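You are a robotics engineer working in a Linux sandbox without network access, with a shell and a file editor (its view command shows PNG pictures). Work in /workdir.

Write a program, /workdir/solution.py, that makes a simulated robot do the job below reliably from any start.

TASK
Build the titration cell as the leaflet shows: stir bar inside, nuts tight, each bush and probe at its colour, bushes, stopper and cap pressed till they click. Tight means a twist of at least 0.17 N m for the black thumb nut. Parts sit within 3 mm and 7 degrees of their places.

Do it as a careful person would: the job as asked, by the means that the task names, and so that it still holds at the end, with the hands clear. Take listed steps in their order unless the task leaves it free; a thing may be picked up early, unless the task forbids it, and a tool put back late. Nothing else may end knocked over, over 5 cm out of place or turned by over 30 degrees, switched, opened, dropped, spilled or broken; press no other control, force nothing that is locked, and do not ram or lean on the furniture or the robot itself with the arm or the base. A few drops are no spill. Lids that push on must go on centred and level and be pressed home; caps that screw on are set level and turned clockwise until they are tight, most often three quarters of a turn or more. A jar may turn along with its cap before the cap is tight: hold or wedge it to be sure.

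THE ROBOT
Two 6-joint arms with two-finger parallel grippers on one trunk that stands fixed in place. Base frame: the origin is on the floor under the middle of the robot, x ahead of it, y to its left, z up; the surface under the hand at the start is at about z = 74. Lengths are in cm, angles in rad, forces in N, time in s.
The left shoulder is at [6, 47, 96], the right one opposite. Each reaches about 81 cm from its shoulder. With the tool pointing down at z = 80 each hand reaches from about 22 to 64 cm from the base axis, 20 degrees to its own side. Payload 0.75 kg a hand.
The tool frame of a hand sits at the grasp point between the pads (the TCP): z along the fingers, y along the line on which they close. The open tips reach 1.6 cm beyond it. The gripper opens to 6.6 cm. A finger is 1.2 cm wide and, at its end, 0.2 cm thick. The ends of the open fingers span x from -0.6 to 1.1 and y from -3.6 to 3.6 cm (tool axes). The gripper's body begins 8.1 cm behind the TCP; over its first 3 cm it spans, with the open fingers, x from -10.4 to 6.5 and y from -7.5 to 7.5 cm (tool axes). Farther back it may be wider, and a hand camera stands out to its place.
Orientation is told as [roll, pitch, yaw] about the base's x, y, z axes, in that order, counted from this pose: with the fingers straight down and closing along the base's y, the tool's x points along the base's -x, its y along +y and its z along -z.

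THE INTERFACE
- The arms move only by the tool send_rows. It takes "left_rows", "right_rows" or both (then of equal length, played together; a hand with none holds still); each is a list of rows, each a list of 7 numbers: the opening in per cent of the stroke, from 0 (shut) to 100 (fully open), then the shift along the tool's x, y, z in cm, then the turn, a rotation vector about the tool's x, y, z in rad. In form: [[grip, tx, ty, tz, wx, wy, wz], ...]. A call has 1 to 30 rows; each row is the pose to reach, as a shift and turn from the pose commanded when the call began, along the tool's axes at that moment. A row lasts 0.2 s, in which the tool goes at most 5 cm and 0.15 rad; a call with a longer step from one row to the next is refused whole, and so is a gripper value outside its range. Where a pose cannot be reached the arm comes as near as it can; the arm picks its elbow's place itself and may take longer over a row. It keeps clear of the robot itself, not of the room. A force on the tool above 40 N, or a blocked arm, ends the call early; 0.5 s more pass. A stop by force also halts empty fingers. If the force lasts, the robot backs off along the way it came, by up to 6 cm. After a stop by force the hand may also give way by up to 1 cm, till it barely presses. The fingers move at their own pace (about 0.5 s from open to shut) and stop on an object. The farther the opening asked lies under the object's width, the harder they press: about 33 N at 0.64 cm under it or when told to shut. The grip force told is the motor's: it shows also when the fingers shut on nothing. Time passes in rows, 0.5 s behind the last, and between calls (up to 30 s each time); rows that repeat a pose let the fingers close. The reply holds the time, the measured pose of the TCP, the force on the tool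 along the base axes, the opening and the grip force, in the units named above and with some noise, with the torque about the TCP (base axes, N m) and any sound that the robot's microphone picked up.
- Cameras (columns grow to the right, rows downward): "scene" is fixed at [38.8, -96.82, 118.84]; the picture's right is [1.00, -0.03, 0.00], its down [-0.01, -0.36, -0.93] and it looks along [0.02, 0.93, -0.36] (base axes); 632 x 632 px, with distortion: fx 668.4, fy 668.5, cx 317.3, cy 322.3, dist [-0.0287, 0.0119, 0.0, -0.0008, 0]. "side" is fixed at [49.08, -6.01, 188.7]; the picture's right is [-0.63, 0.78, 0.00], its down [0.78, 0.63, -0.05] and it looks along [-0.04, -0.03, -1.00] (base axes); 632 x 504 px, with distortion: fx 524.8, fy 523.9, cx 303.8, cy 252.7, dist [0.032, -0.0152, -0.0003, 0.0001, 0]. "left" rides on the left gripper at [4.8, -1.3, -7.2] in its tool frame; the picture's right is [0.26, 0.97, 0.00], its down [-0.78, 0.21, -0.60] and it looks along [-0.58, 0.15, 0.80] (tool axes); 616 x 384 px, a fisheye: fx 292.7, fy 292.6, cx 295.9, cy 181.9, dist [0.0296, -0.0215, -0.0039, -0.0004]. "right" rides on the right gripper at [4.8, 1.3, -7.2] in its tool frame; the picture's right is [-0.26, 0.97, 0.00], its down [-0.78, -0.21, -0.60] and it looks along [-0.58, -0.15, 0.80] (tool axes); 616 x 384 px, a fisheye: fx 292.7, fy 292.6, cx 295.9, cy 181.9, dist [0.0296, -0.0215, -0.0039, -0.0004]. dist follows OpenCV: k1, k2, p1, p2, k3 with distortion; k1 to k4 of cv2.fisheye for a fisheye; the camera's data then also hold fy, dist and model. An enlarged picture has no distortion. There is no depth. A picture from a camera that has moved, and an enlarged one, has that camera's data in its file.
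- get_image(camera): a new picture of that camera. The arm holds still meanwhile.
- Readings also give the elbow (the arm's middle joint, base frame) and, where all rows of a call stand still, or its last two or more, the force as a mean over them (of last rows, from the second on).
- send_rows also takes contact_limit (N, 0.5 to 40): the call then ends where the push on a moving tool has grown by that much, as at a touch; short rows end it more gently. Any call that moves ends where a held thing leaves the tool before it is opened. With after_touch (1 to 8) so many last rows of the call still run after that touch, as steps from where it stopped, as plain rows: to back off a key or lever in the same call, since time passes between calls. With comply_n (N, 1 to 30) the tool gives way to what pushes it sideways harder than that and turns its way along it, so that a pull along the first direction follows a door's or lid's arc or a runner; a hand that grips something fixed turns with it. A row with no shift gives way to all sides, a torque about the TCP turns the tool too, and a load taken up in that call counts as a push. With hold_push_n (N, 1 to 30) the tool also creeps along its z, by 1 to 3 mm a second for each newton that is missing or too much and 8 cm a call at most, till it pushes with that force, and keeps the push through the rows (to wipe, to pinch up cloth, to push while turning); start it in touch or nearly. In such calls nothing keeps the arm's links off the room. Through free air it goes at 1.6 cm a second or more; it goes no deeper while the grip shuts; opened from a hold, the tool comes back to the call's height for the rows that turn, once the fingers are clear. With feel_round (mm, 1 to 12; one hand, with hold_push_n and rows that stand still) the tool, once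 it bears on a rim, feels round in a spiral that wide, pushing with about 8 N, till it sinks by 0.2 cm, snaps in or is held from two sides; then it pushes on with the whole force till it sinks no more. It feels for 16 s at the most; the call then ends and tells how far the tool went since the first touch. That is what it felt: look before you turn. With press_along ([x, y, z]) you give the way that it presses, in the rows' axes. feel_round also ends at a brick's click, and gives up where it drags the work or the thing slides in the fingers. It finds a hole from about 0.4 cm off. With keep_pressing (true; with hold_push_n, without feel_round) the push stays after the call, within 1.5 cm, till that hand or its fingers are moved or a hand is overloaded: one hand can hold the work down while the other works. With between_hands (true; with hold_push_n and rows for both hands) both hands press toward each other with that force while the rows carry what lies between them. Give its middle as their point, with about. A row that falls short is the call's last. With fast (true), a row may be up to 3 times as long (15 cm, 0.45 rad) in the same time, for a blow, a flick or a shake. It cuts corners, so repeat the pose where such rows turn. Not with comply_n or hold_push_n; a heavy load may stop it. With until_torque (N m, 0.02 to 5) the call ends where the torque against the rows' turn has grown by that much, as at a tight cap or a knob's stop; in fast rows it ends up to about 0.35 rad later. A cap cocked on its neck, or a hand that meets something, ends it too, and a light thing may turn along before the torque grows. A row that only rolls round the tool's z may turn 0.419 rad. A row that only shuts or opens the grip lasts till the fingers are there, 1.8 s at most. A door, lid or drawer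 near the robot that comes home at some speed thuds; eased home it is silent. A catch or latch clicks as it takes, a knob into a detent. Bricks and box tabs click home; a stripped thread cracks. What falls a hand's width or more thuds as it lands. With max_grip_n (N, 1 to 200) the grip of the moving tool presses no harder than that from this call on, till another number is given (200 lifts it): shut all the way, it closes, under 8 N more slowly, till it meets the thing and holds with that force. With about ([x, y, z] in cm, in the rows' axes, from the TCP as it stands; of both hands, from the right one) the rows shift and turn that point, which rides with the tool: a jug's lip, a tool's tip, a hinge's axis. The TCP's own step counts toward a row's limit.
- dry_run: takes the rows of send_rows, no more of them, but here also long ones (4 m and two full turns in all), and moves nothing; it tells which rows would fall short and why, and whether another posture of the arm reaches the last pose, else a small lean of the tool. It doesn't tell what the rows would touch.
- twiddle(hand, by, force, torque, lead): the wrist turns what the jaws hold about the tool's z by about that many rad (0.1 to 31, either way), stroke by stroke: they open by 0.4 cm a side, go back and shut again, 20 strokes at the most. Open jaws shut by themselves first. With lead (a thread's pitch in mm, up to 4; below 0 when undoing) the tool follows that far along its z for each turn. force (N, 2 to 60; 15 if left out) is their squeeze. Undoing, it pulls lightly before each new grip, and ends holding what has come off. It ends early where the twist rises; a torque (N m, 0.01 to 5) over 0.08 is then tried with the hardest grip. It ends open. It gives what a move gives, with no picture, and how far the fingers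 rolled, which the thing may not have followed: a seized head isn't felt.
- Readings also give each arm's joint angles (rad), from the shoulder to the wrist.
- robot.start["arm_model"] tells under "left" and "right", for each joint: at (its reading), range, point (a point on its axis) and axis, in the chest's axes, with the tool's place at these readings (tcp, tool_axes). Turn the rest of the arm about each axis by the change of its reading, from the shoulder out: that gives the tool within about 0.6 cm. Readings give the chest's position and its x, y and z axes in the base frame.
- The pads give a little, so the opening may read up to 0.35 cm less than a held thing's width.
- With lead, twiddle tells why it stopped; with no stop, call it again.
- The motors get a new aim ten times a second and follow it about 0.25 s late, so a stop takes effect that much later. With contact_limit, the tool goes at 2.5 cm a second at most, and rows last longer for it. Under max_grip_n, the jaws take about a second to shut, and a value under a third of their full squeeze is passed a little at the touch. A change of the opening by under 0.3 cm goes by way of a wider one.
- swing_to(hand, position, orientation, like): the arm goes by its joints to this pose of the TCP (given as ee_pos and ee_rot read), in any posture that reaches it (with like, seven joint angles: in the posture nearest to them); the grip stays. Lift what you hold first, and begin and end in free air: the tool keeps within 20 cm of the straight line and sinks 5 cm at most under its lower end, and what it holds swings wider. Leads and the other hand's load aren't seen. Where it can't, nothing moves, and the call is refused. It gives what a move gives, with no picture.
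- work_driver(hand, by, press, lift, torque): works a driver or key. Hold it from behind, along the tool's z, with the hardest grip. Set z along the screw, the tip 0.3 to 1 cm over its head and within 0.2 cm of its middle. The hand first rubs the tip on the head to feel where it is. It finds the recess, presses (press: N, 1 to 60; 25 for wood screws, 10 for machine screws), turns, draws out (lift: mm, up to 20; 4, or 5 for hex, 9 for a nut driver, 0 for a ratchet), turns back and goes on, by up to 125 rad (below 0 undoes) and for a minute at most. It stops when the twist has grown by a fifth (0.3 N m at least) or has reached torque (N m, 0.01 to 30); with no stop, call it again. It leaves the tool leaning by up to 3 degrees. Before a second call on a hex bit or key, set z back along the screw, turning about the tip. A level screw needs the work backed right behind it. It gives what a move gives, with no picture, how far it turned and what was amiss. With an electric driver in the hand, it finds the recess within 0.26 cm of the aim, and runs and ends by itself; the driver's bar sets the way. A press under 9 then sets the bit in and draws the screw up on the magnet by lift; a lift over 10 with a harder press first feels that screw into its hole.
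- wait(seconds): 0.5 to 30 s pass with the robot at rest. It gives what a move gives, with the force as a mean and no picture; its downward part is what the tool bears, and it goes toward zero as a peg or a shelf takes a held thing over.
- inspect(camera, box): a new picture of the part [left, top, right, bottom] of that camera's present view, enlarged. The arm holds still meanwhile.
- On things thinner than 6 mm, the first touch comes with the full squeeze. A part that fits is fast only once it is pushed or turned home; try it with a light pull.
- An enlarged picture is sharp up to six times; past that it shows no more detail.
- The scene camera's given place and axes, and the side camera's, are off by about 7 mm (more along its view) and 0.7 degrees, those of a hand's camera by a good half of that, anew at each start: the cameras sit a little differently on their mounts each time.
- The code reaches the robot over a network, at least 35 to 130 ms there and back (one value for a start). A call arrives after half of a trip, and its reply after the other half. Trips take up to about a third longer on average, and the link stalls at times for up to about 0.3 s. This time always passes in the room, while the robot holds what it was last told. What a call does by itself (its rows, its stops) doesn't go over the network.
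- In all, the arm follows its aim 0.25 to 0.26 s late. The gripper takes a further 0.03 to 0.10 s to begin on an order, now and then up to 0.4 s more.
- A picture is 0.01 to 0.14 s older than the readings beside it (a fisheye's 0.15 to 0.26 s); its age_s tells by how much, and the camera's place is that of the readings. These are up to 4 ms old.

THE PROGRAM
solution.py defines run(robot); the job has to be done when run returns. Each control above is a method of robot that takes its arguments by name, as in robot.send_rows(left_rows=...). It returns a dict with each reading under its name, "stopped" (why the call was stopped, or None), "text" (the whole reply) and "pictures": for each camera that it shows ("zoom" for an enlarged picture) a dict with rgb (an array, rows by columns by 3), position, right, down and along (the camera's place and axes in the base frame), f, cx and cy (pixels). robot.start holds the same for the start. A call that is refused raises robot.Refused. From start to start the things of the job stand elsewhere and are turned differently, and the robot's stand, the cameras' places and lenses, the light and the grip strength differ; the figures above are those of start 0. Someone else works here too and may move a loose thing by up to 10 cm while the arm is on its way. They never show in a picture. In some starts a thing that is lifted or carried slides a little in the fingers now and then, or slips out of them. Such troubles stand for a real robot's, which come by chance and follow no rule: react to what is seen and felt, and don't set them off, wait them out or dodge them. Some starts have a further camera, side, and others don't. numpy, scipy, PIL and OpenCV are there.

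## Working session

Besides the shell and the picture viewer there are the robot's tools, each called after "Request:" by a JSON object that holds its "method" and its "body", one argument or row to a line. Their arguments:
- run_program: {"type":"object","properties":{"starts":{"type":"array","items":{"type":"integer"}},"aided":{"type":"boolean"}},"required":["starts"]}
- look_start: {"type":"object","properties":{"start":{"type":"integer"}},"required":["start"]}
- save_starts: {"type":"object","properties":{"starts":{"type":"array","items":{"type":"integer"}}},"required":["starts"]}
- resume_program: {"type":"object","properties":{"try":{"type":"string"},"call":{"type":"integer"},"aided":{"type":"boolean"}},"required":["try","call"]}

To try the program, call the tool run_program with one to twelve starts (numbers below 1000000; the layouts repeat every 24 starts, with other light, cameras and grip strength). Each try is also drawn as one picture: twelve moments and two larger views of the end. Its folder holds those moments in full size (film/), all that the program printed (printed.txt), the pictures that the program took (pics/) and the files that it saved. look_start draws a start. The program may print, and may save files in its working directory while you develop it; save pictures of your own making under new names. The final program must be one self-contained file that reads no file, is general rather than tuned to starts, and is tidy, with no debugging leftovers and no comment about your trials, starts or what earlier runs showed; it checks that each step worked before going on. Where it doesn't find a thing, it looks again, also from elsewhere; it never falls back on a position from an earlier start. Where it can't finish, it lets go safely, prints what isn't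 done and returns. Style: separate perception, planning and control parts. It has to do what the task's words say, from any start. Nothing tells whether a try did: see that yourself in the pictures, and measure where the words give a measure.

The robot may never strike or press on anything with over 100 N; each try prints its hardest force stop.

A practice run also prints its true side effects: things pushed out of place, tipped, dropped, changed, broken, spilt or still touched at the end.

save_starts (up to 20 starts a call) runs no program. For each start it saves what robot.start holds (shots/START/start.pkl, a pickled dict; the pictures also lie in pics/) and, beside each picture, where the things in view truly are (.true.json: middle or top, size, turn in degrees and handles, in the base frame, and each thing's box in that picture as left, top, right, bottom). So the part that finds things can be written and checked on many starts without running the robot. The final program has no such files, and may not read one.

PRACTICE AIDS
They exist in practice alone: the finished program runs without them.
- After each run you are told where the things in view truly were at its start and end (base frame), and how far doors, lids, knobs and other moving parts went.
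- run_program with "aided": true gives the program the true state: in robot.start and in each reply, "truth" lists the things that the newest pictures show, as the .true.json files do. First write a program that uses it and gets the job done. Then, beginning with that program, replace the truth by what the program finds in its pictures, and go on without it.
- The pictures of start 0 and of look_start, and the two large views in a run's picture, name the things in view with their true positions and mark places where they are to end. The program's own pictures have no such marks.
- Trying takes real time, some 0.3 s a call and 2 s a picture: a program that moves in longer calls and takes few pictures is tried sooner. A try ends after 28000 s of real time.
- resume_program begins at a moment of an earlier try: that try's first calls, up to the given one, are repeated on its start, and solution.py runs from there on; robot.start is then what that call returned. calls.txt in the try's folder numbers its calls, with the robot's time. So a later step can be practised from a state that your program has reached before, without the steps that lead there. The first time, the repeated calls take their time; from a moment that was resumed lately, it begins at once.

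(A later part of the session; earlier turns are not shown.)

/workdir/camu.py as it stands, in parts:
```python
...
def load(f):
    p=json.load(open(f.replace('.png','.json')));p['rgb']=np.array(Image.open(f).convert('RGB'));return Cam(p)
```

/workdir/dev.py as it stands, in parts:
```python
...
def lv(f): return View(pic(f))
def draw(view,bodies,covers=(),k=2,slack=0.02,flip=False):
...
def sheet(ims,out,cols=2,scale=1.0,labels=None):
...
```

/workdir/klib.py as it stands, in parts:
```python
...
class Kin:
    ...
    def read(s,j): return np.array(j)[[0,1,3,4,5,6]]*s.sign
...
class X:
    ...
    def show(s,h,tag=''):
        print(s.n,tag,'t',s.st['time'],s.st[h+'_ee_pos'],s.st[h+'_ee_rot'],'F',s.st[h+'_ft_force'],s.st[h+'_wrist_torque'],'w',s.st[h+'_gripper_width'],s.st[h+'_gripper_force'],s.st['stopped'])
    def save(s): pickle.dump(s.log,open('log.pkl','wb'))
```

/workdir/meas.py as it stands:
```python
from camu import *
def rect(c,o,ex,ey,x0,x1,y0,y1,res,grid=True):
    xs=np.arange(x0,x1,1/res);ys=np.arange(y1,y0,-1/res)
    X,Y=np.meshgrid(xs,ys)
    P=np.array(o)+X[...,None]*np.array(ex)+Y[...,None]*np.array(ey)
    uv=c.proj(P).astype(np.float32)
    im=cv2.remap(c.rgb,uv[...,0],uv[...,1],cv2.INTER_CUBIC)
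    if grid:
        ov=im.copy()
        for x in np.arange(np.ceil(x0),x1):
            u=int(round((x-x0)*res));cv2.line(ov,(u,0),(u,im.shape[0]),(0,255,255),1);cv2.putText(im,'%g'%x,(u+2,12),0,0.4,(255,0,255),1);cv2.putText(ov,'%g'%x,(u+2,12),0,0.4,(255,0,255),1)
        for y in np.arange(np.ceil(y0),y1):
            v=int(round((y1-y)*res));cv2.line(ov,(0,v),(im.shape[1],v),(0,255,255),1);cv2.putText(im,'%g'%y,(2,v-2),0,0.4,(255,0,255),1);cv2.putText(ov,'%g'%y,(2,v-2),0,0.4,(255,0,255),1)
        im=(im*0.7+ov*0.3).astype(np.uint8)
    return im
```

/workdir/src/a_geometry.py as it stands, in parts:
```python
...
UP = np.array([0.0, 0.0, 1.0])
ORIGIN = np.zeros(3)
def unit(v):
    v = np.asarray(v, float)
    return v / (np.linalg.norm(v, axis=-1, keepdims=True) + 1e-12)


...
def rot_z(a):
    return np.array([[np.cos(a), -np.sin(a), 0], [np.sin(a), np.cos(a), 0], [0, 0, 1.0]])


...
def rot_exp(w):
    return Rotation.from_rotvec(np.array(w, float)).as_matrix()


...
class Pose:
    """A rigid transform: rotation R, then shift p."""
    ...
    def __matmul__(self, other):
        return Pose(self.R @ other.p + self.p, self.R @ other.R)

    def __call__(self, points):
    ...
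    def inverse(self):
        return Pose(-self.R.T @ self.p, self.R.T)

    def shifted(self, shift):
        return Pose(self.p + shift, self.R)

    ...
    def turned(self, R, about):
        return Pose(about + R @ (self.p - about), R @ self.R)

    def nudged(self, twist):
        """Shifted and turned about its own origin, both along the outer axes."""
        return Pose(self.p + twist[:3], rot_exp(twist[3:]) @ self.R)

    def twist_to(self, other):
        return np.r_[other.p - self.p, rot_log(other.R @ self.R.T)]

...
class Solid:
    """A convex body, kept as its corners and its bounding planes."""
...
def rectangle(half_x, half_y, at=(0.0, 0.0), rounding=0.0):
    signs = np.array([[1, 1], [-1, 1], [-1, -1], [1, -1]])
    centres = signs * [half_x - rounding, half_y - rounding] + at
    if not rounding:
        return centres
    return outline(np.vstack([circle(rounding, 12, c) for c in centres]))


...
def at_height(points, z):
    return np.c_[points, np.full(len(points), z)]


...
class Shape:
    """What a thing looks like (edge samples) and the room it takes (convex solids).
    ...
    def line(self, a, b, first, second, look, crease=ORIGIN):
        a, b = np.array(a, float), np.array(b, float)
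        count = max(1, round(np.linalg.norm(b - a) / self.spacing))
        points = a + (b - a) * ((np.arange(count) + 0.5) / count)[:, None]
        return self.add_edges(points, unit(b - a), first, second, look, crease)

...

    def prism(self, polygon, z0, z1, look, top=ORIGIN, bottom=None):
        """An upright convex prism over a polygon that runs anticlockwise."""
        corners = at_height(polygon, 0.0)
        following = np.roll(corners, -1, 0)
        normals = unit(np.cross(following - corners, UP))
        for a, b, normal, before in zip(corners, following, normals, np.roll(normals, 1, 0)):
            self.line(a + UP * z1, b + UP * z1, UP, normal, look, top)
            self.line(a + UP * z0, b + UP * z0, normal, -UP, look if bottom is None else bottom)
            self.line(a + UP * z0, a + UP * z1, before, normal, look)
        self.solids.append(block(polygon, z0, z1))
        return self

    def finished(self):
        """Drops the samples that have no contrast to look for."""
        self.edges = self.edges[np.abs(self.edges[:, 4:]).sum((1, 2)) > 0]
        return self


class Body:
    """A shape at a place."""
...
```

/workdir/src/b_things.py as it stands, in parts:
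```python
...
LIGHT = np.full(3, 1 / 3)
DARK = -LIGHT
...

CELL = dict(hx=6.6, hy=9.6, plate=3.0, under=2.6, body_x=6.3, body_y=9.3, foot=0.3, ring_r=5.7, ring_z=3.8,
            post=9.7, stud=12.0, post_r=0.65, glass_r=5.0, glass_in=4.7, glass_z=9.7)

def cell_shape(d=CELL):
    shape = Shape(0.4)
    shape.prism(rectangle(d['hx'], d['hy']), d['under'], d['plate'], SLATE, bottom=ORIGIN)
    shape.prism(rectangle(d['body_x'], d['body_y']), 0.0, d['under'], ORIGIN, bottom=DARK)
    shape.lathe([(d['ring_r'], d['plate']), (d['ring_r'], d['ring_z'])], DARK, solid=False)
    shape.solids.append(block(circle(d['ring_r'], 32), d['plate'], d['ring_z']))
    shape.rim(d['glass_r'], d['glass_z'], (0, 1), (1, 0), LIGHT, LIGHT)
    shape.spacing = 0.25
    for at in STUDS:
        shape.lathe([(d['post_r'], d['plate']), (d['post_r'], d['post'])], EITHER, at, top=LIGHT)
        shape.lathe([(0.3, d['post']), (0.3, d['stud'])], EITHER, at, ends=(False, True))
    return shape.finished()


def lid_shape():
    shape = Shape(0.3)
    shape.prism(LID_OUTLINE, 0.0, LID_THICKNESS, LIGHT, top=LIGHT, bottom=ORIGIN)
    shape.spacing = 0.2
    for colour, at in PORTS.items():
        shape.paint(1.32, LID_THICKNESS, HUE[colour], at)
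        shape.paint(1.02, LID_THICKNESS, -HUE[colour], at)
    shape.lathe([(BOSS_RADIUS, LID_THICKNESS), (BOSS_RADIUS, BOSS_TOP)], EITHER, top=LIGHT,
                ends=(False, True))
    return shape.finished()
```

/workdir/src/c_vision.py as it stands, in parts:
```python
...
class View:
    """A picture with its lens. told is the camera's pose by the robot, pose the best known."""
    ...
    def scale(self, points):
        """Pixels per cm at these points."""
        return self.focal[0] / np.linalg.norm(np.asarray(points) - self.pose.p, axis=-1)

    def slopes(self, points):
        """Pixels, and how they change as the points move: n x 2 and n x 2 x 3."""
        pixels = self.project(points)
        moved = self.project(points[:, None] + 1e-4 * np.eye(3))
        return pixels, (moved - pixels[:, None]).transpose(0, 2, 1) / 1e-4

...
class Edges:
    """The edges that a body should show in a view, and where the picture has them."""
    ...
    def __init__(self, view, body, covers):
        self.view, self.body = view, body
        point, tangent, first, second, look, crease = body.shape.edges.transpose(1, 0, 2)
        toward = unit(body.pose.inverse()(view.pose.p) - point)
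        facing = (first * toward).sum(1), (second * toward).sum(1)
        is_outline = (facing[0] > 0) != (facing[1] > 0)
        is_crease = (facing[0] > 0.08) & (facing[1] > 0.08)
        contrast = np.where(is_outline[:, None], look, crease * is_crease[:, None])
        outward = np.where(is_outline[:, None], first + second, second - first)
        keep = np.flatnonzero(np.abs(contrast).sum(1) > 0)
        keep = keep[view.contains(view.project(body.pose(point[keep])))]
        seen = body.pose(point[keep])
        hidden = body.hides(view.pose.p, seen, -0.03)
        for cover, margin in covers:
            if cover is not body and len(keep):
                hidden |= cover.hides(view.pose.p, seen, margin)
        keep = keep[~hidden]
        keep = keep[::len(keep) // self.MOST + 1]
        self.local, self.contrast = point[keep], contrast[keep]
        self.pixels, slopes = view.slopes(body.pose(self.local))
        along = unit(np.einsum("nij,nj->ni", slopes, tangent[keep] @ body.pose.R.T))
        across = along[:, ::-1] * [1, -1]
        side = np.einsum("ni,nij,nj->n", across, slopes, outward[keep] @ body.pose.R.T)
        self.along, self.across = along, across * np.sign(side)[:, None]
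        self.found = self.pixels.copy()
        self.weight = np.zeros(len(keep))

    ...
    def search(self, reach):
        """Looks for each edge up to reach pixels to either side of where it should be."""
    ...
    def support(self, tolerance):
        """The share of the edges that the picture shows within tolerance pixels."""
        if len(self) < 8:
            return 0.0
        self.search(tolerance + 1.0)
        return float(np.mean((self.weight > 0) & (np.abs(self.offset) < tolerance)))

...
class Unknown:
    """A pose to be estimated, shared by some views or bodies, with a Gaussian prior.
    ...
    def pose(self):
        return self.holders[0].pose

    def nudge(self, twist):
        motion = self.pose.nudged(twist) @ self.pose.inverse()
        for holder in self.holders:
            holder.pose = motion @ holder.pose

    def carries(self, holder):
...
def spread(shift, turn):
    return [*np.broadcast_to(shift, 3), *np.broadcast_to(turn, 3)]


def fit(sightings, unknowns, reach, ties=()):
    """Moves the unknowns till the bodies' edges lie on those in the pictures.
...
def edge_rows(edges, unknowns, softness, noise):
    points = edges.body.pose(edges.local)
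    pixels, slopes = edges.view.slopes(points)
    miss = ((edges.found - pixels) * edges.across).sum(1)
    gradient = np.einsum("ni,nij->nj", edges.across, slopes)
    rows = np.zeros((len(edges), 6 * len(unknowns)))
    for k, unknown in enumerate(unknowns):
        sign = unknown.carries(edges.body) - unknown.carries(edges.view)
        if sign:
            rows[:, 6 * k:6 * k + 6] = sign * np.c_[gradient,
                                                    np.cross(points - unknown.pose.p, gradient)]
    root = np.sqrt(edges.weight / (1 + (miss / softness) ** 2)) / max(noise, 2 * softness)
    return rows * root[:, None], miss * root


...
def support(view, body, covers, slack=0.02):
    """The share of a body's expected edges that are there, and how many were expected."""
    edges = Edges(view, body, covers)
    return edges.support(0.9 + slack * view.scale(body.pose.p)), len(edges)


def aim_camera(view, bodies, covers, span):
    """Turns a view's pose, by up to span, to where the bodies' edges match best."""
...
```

View /workdir/v/a.png

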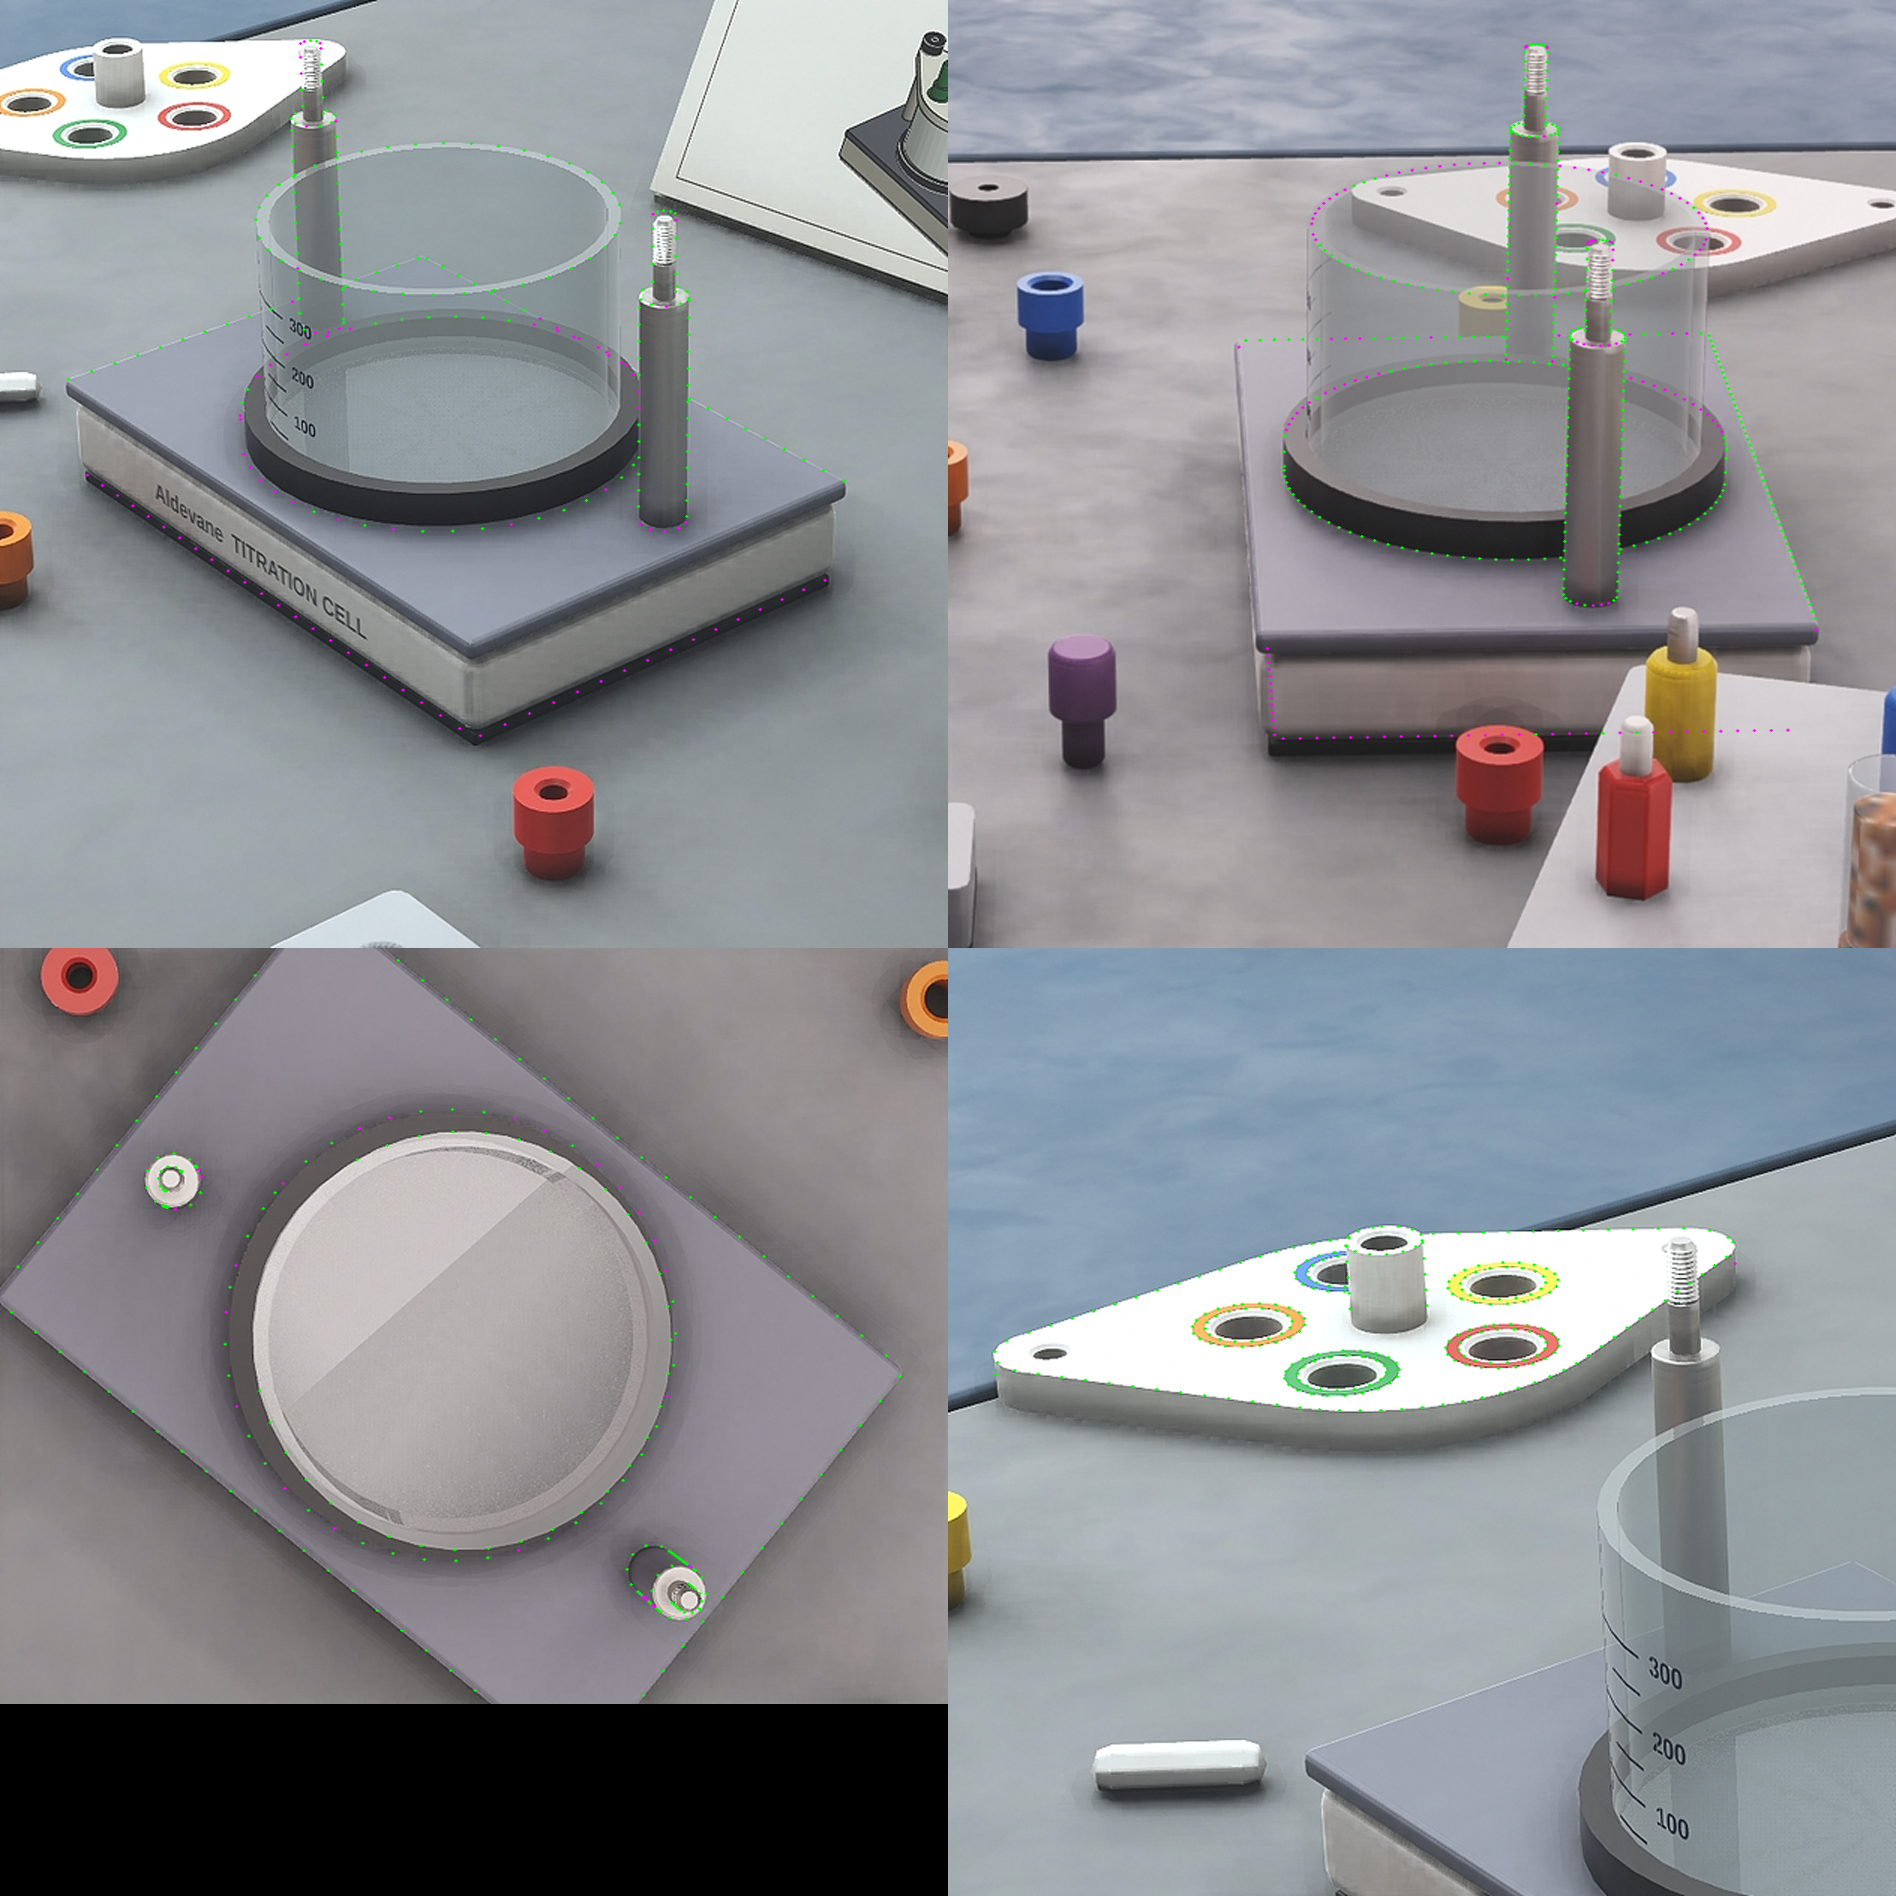

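```bash
cd /workdir; python3 - <<'E'
from meas import *
P='runs/004_start0/pics/'
c=load(P+'012_zoom.png');o=np.array([34.93,-29.97-3.3,89.95])
A=rect(c,o,[1,0,0],[0,0,1],-7,7,-3,11,50)
c=load(P+'015_zoom.png');o=np.array([34.86,-30.02,89.71])
B=rect(c,o,[1,0,0],[0,0,1],-8,8,-3,11,50)
c=load(P+'011_zoom.png');o=np.array([34.93,-29.97,89.95])
C=rect(c,o,[1,0,0],[0,0,1],-16,14,-3,27,25)
c=load(P+'014_zoom.png');o=np.array([34.86,-30.02,89.71])
D=rect(c,o,[1,0,0],[0,0,1],-16,14,-3,27,25)
Image.fromarray(np.vstack([np.hstack([A,B]),np.hstack([C,D])])).point(lambda v:255*(v/255)**0.6).save('v/a.png')
E
```

```text
(no output)
```

View /workdir/v/a.png

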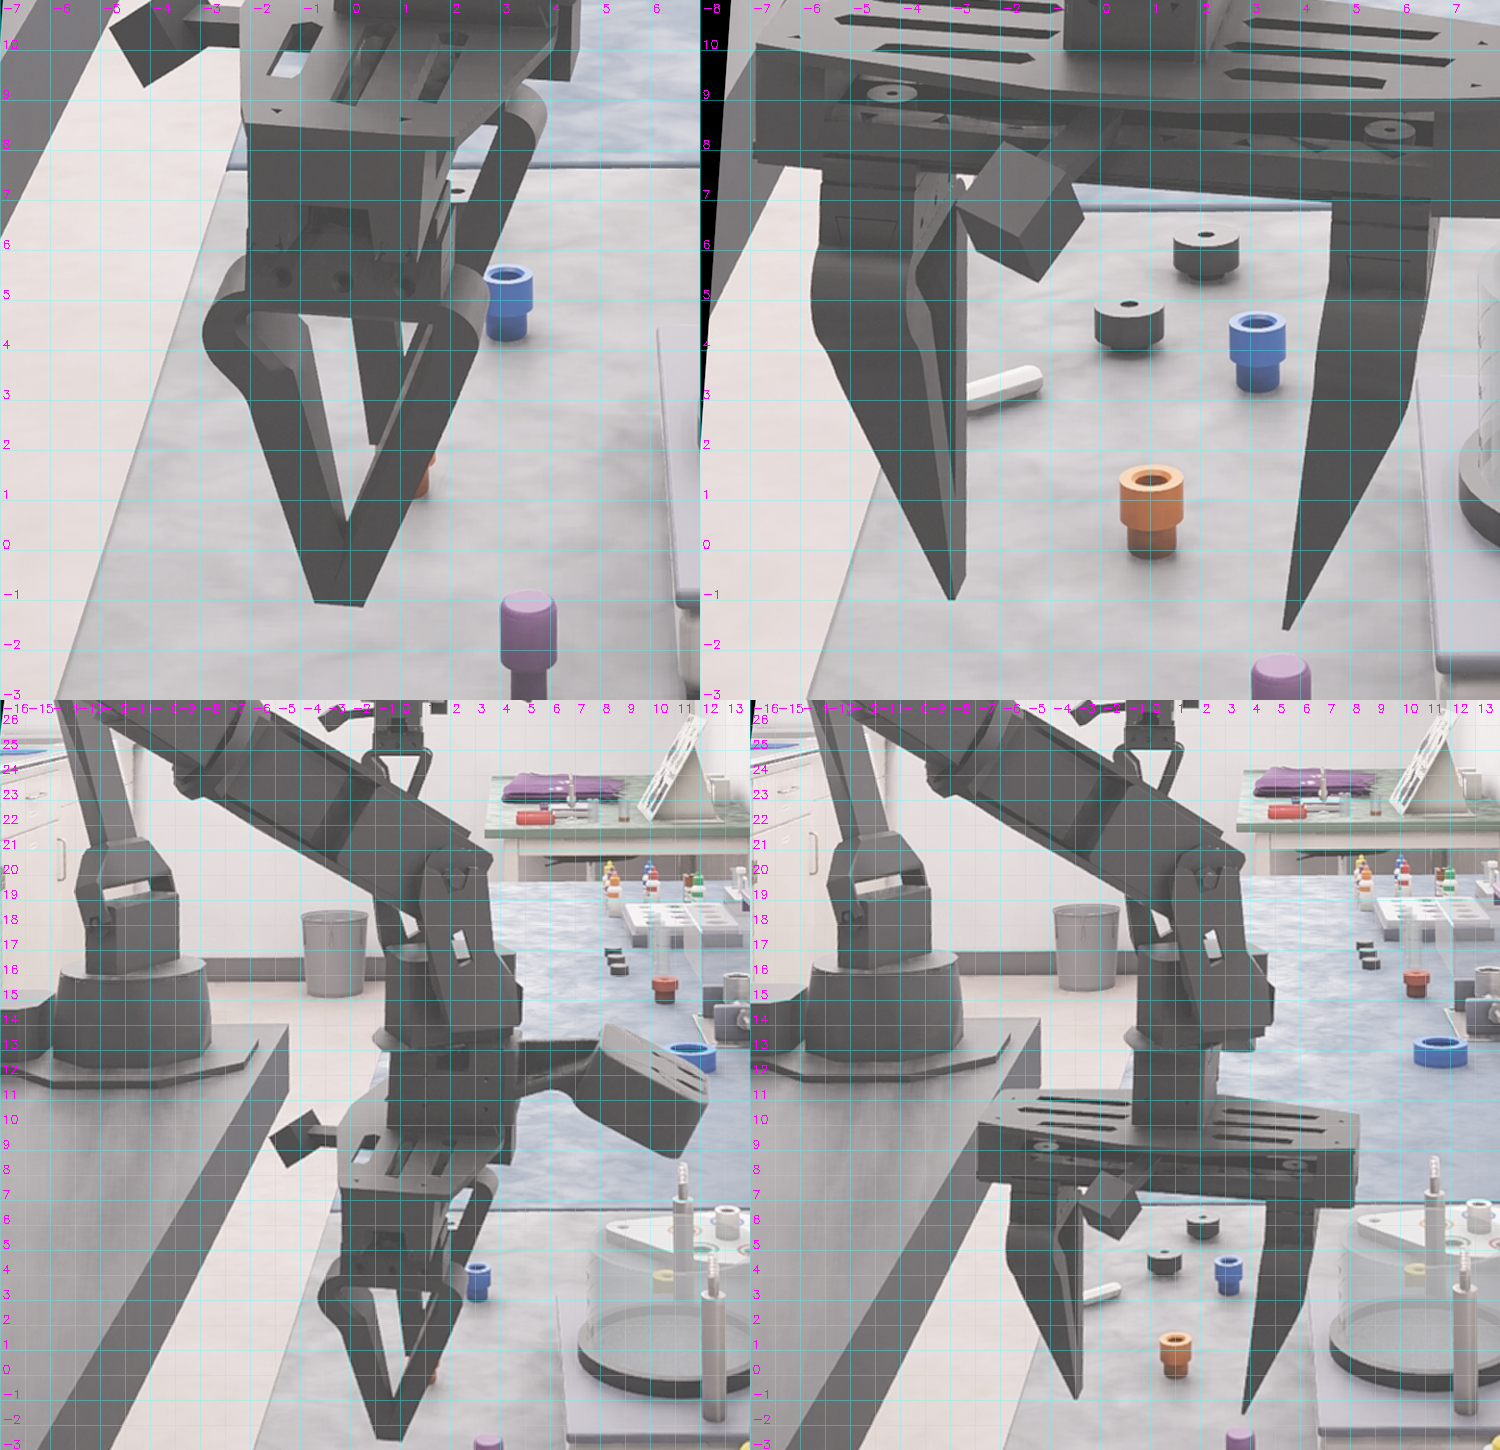

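```bash
cd /workdir; python3 - <<'E'
import re
s=open('src/a_geometry.py').read()
a=s.index('    def prism(');b=s.index('    def finished(')
s=s[:a]+'''    def loft(self, lower, upper, look, top=ORIGIN, rims=(None, None)):
        """A convex body between two level polygons (n x 3) that run anticlockwise."""
        normals = unit(np.cross(np.roll(lower, -1, 0) - lower, upper - lower))
        below, above = (look if rim is None else rim for rim in rims)
        for k, normal in enumerate(normals):
            following = (k + 1) % len(lower)
            self.line(upper[k], upper[following], UP, normal, above, top)
            self.line(lower[k], lower[following], normal, -UP, below)
            self.line(lower[k], upper[k], normals[k - 1], normal, look)
        self.solids.append(Solid(np.vstack([lower, upper])))
        return self

    def prism(self, polygon, z0, z1, look, top=ORIGIN, rims=(None, None)):
        return self.loft(at_height(polygon, z0), at_height(polygon, z1), look, top, rims)

'''+s[b:]
open('src/a_geometry.py','w').write(s)
s=open('src/b_things.py').read()
s=s.replace("SLATE, bottom=ORIGIN)","SLATE, rims=(ORIGIN, None))").replace("ORIGIN, bottom=DARK)","ORIGIN, rims=(DARK, None))").replace("top=LIGHT, bottom=ORIGIN)","top=LIGHT, rims=(ORIGIN, None))")
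s=s.replace("plate=3.0, under=2.6","plate=3.4, under=3.0").replace("ring_z=3.8","ring_z=4.2").replace("post=9.7, stud=12.0","post=10.1, stud=12.3").replace("glass_z=9.7","glass_z=10.1")
s+='''

FINGER = dict(tip=1.6, tx=0.55, ty=0.2, bx=2.1, bi=0.35, bo=2.45, x0=0.0, gap=0.0)


def finger_shape(d=FINGER):
    """The finger on the +y side, shut, in tool axes."""
    shape = Shape(0.12)
    base = rectangle(d['bx'], (d['bo'] - d['bi']) / 2, (d['x0'], (d['bo'] + d['bi']) / 2 + d['gap']))
    tip = rectangle(d['tx'], d['ty'] / 2, (d['x0'], d['ty'] / 2 + d['gap']))
    shape.loft(at_height(base, -3.3), at_height(tip, d['tip']), DARK, rims=(ORIGIN, None))
    shape.edges = shape.edges[shape.edges[:, 0, 2] > -1.8]
    shape.solids.append(Solid([(sx * x, y, z) for sx in (-1, 1) for y in (0.4, 2.7)
                               for x, z in ((2.1, -3.3), (2.9, -4.6), (2.9, -5.6), (2.2, -8.1))]))
    return shape.finished()


def fingers(shape, tool, width):
    return [Body("finger", shape, tool @ Pose(ORIGIN, rot_z(a)) @ Pose([0, width / 2, 0]))
            for a in (0, np.pi)]
'''
open('src/b_things.py','w').write(s)
s=open('src/c_vision.py').read()
s=s.replace("self.local, self.contrast = point[keep], contrast[keep]","self.index, self.local, self.contrast = keep, point[keep], contrast[keep]")
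open('src/c_vision.py','w').write(s)
E
cat > bundle.py <<'E'
from dev import *
from _all import edge_rows
def refine(make,d,keys,items,iters=4,reach=0.15,prior=0.3,verbose=True):
    """items: list of (sightings, unknowns); bodies whose name starts with '*' use make(d)"""
    d=dict(d);d0=dict(d)
    for it in range(iters):
        sh=make(d);D=[]
        for k in keys:
            for eps in (1e-5,-1e-5):
                e=dict(d);e[k]+=eps;s2=make(e)
                if len(s2.edges)==len(sh.edges): break
            D.append((s2.edges[:,0]-sh.edges[:,0])/eps)
        D=np.stack(D,-1)
        H=np.eye(len(keys))/prior**2;g=np.array([(d0[k]-d[k])/prior**2 for k in keys]);res=[]
        for sight,unk in items:
            for v,b,c in sight:
                if b.name[0]=='*': b.shape=sh
            fit(sight,unk,reach)
            n=6*len(unk);A=[];y=[]
            for k,u in enumerate(unk):
                r=np.zeros((6,n+len(keys)));r[:,6*k:6*k+6]=u.root;A.append(r);y.append(u.root@u.pose.twist_to(u.prior))
            for v,b,c in sight:
                e=Edges(v,b,c)
                if not len(e): continue
                sc=np.median(v.scale(b.pose(e.local)));px=max(2.5,reach*sc*(1-it/iters));e.search(px)
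                pix,sl=v.slopes(b.pose(e.local));miss=((e.found-pix)*e.across).sum(1)
                soft=max(0.6,0.3*px);rows,m=edge_rows(e,unk,soft,1.0)
                root=np.sqrt(e.weight/(1+(miss/soft)**2))/max(1.0,2*soft)
                G=np.einsum('ni,nij->nj',e.across,sl)@b.pose.R
                Jd=np.einsum('nj,njk->nk',G,D[e.index])*root[:,None] if b.name[0]=='*' else np.zeros((len(e),len(keys)))
                A.append(np.c_[rows,Jd]);y.append(m);res+=list(miss[e.weight>0])
            A=np.vstack(A);y=np.concatenate(y);N=A.T@A;p=A.T@y
            X=np.linalg.solve(N[:n,:n],np.c_[N[:n,n:],p[:n]])
            H+=N[n:,n:]-N[n:,:n]@X[:,:-1];g+=p[n:]-N[n:,:n]@X[:,-1]
        st=np.linalg.solve(H,g)
        for k,x in zip(keys,st): d[k]+=x
        if verbose and it in (0,iters-1): print({k:round(d[k],3) for k in keys},'med %.2f'%np.median(np.abs(res)),'sd',np.sqrt(np.diag(np.linalg.inv(H))).round(3))
    return d
E
cat > t2.py <<'E'
from bundle import *
R0=np.diag([-1.,1,-1])
def toolpose(s,h): return Pose(s[h+'_ee_pos'],Rotation.from_euler('xyz',s[h+'_ee_rot']).as_matrix()@R0)
items=[];sh=finger_shape();show=[]
def add(v,tool,w,sp):
    fs=fingers(sh,tool,w)
    for f in fs: f.name='*f'
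    aim_camera(v,fs,[],0.06 if v.model else 0.02) if not v.model else None
    u=Unknown(v,sp);sight=[(v,f,[(g,0.0) for g in fs]) for f in fs]
    fit(sight,[u],0.6);items.append((sight,[u]));show.append((v,fs,tool))
for i in range(0,24,2):
    s=pickle.load(open(f'shots/{i}/start.pkl','rb'))
    for h in ('left','right'):
        add(View(s['pictures'][h]),toolpose(s,h),6.6,spread(0.35,0.007))
L=pickle.load(open('runs/004_start0/log.pkl','rb'))
P='runs/004_start0/pics/'
T1=toolpose({'r_ee_pos':[34.93,-29.97,89.95],'r_ee_rot':[-0.002,0.003,0.002]},'r');T2=toolpose({'r_ee_pos':[34.86,-30.02,89.71],'r_ee_rot':[0.009,0.003,1.571]},'r')
for f,T,w in (('012',T1,6.6),('015',T2,6.6),('019',T2,1.63)):
    v=lv(P+f+'_zoom.png');fs=fingers(sh,T,w)
    for b in fs:b.name='*f'
    aim_camera(v,fs,[],0.02)
    u=Unknown(fs,spread(1,0.07));sight=[(v,b,[(g,0.0) for g in fs]) for b in fs];fit(sight,[u],0.5);items.append((sight,[u]));show.append((v,fs,T))
d=refine(finger_shape,FINGER,['tx','ty','bx','bi','bo','gap'],items,6)
for (v,fs,T) in show[:24]:
    print((T.inverse()@v.pose).p-(T.inverse()@v.told).p,np.degrees(T.R.T@v.told.twist_to(v.pose)[3:]),[round(support(v,f,[(g,0) for g in fs])[0],2) for f in fs])
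sheet([draw(v,fs,[(g,0) for g in fs],k=1.4) for v,fs,T in show[:2]+show[-3:-1]],'v/a.png',2)
E
python3 t2.py
```

```text
Traceback (most recent call last):
  File "/workdir/t2.py", line 23, in <module>
    d=refine(finger_shape,FINGER,['tx','ty','bx','bi','bo','gap'],items,6)
  File "/workdir/bundle.py", line 18, in refine
    fit(sight,unk,reach)
    ~~~^^^^^^^^^^^^^^^^^
  File "/workdir/_all.py", line 550, in fit
    add(rows, unknown.root @ unknown.pose.twist_to(unknown.prior))
                             ~~~~~~~~~~~~~~~~~~~~~^^^^^^^^^^^^^^^
  File "/workdir/_all.py", line 84, in twist_to
    return np.r_[other.p - self.p, rot_log(other.R @ self.R.T)]
                                   ~~~~~~~^^^^^^^^^^^^^^^^^^^^
  File "/workdir/_all.py", line 38, in rot_log
    return Rotation.from_matrix(R).as_rotvec()
           ~~~~~~~~~~~~~~~~~~~~^^^
  File "scipy/spatial/transform/_rotation.pyx", line 1143, in scipy.spatial.transform._rotation.Rotation.from_matrix
ValueError: Non-positive determinant (left-handed or null coordinate frame) in rotation matrix 0: [[ 7.61e+65 -1.87e+66  1.55e+66]
 [-1.87e+66  4.59e+66 -3.79e+66]
 [ 1.55e+66 -3.79e+66  3.14e+66]].
```

View /workdir/v/a.png

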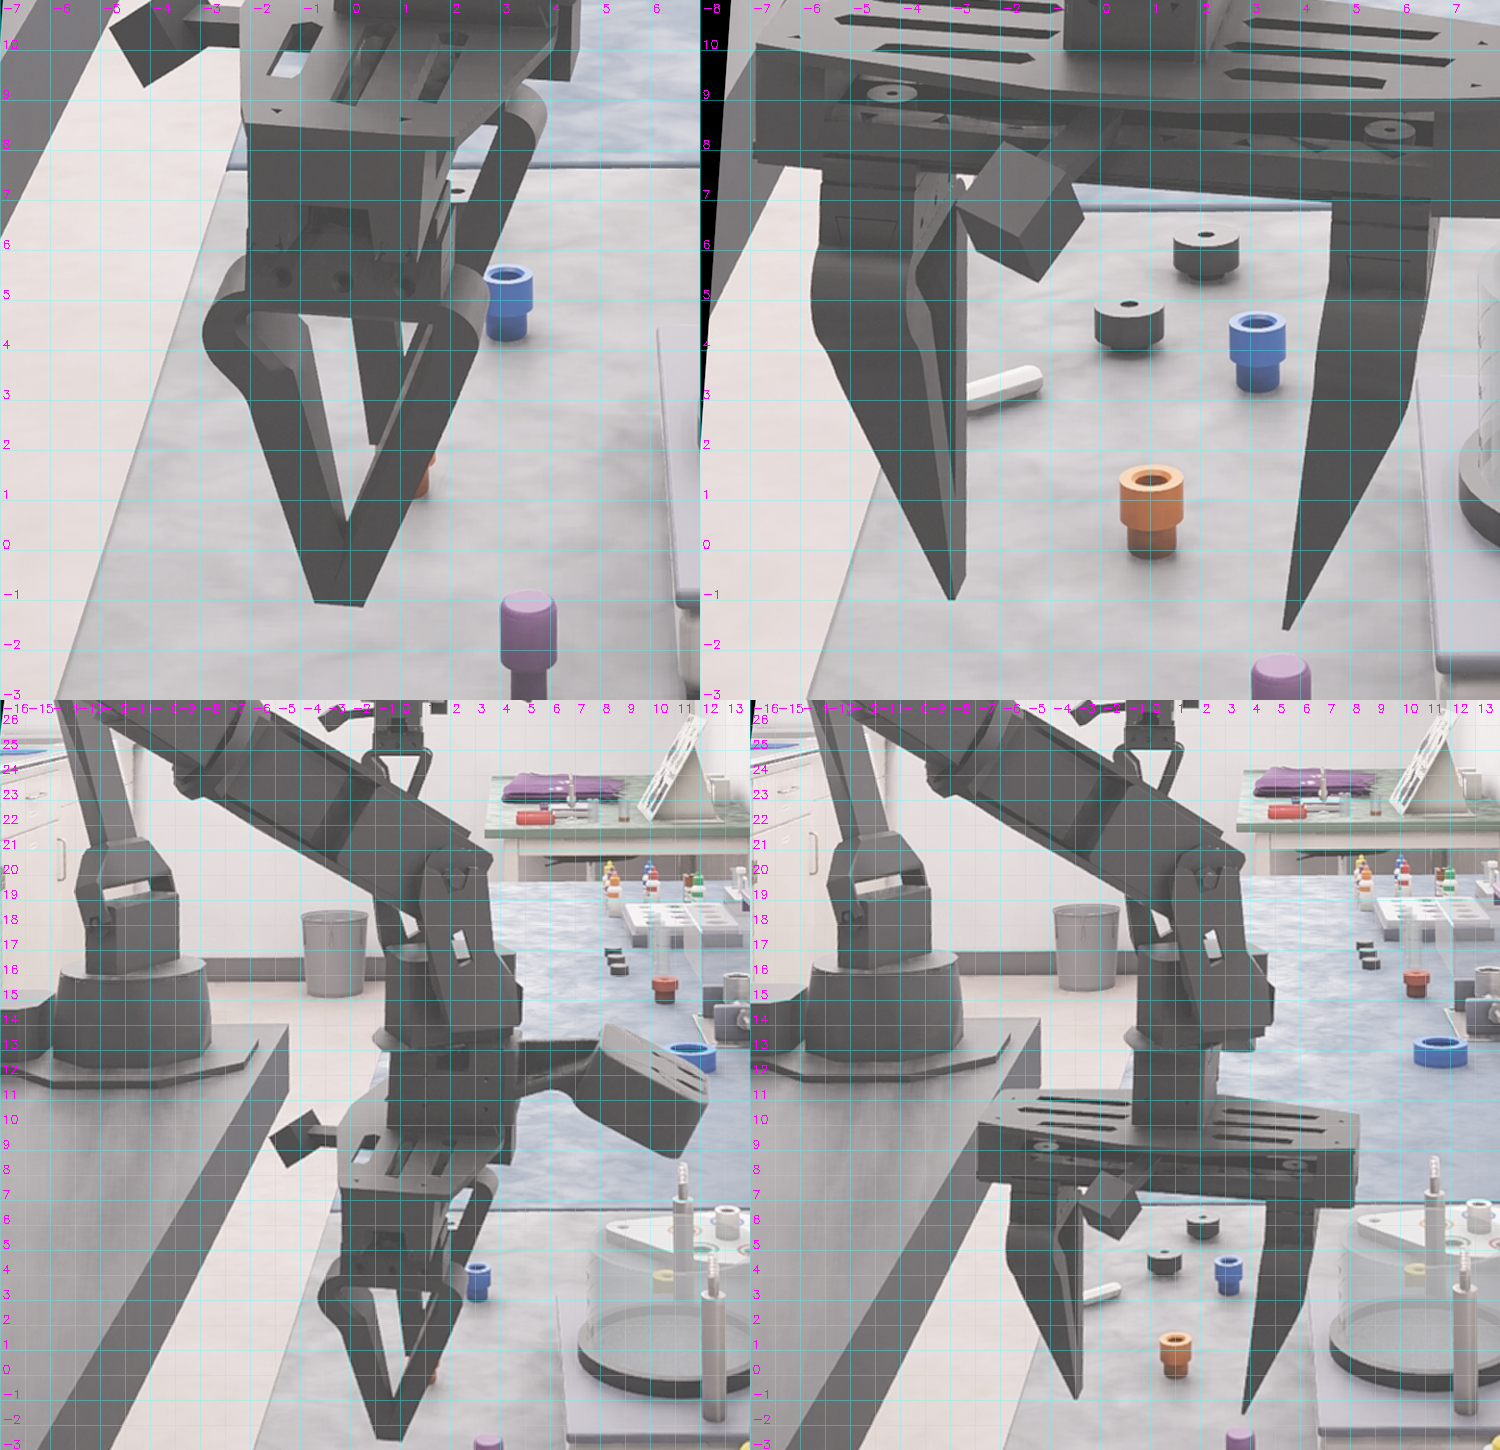

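```bash
cd /workdir; python3 - <<'E'
s=open('src/c_vision.py').read()
s=s.replace('''        motion = self.pose.nudged(twist) @ self.pose.inverse()
        for holder in self.holders:
            holder.pose = motion @ holder.pose
''','''        turn, about = rot_exp(twist[3:]), self.pose.p
        for holder in self.holders:
            holder.pose = holder.pose.turned(turn, about).shifted(twist[:3])
''')
open('src/c_vision.py','w').write(s)
s=open('src/a_geometry.py').read()
s=s.replace('''        return Pose(self.R @ other.p + self.p, self.R @ other.R)
''','''        R = self.R @ other.R
        return Pose(self.R @ other.p + self.p, 1.5 * R - 0.5 * R @ R.T @ R)  # kept orthonormal
''')
open('src/a_geometry.py','w').write(s)
E
rm v/a.png; python3 t2.py
```

```text
{'tx': np.float64(0.518), 'ty': np.float64(0.132), 'bx': np.float64(2.035), 'bi': np.float64(0.375), 'bo': np.float64(2.248), 'gap': np.float64(0.02)} med 0.41 sd [0.01 0.04 0.03 0.02 0.09 0.02]
{'tx': np.float64(0.506), 'ty': np.float64(0.121), 'bx': np.float64(1.698), 'bi': np.float64(0.222), 'bo': np.float64(1.728), 'gap': np.float64(-0.013)} med 0.30 sd [0.01 0.02 0.02 0.01 0.06 0.01]
[-0.55 -0.13 -0.2 ] [ 0.52 -1.1  -0.05] [0.94, 0.88]
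[ 0.63  0.13 -0.58] [-0.5  -0.78  0.28] [0.99, 1.0]
[0.02 0.14 0.38] [ 0.25 -0.84 -0.07] [0.99, 0.99]
[-0.11  0.31 -0.17] [-0.66 -1.01  0.25] [0.99, 1.0]
[-0.32  0.43  0.48] [-0.15 -0.86  0.35] [1.0, 0.93]
[-0.22  0.17  0.1 ] [-0.51 -0.93 -0.07] [0.93, 0.97]
[-0.32 -0.13  0.16] [ 0.53 -1.12 -0.17] [0.97, 0.9]
[-0.09 -0.05  0.02] [-0.56 -0.91  0.11] [0.91, 0.99]
[-0.74  0.01  0.13] [ 0.4  -1.12  0.1 ] [0.99, 0.94]
[ 0.1  -0.17  0.13] [-0.34 -0.93 -0.  ] [0.99, 1.0]
[-0.13  0.07  0.5 ] [ 0.37 -1.02  0.06] [0.99, 0.94]
[ 0.07  0.08 -0.04] [-0.54 -1.06  0.02] [0.99, 1.0]
[-0.34 -0.25  0.21] [ 0.38 -0.91  0.05] [0.99, 0.99]
[-0.57 -0.31 -0.14] [-0.19 -1.05 -0.14] [0.91, 0.99]
[-0.21  0.04  0.44] [ 0.47 -1.08 -0.12] [1.0, 0.93]
[ 0.27  0.36 -0.48] [-0.49 -1.03 -0.01] [0.99, 1.0]
[-0.61  0.2   0.27] [ 0.41 -0.97 -0.04] [0.96, 0.87]
[-0.19  0.11 -0.22] [-0.44 -0.98  0.03] [0.97, 1.0]
[-0.22 -0.13 -0.12] [ 0.33 -1.01 -0.04] [0.99, 1.0]
[ 0.21  0.11 -0.07] [-0.23 -0.97 -0.03] [1.0, 0.99]
[ 0.21 -0.28 -0.98] [ 0.36 -0.98 -0.04] [0.99, 0.97]
[ 0.11 -0.13  0.03] [-0.36 -0.86  0.26] [1.0, 1.0]
[-0.58  0.36 -0.42] [-0.01 -0.9   0.28] [0.94, 0.8]
[-0.43 -0.11  0.2 ] [-0.37 -1.06 -0.08] [0.97, 1.0]
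```

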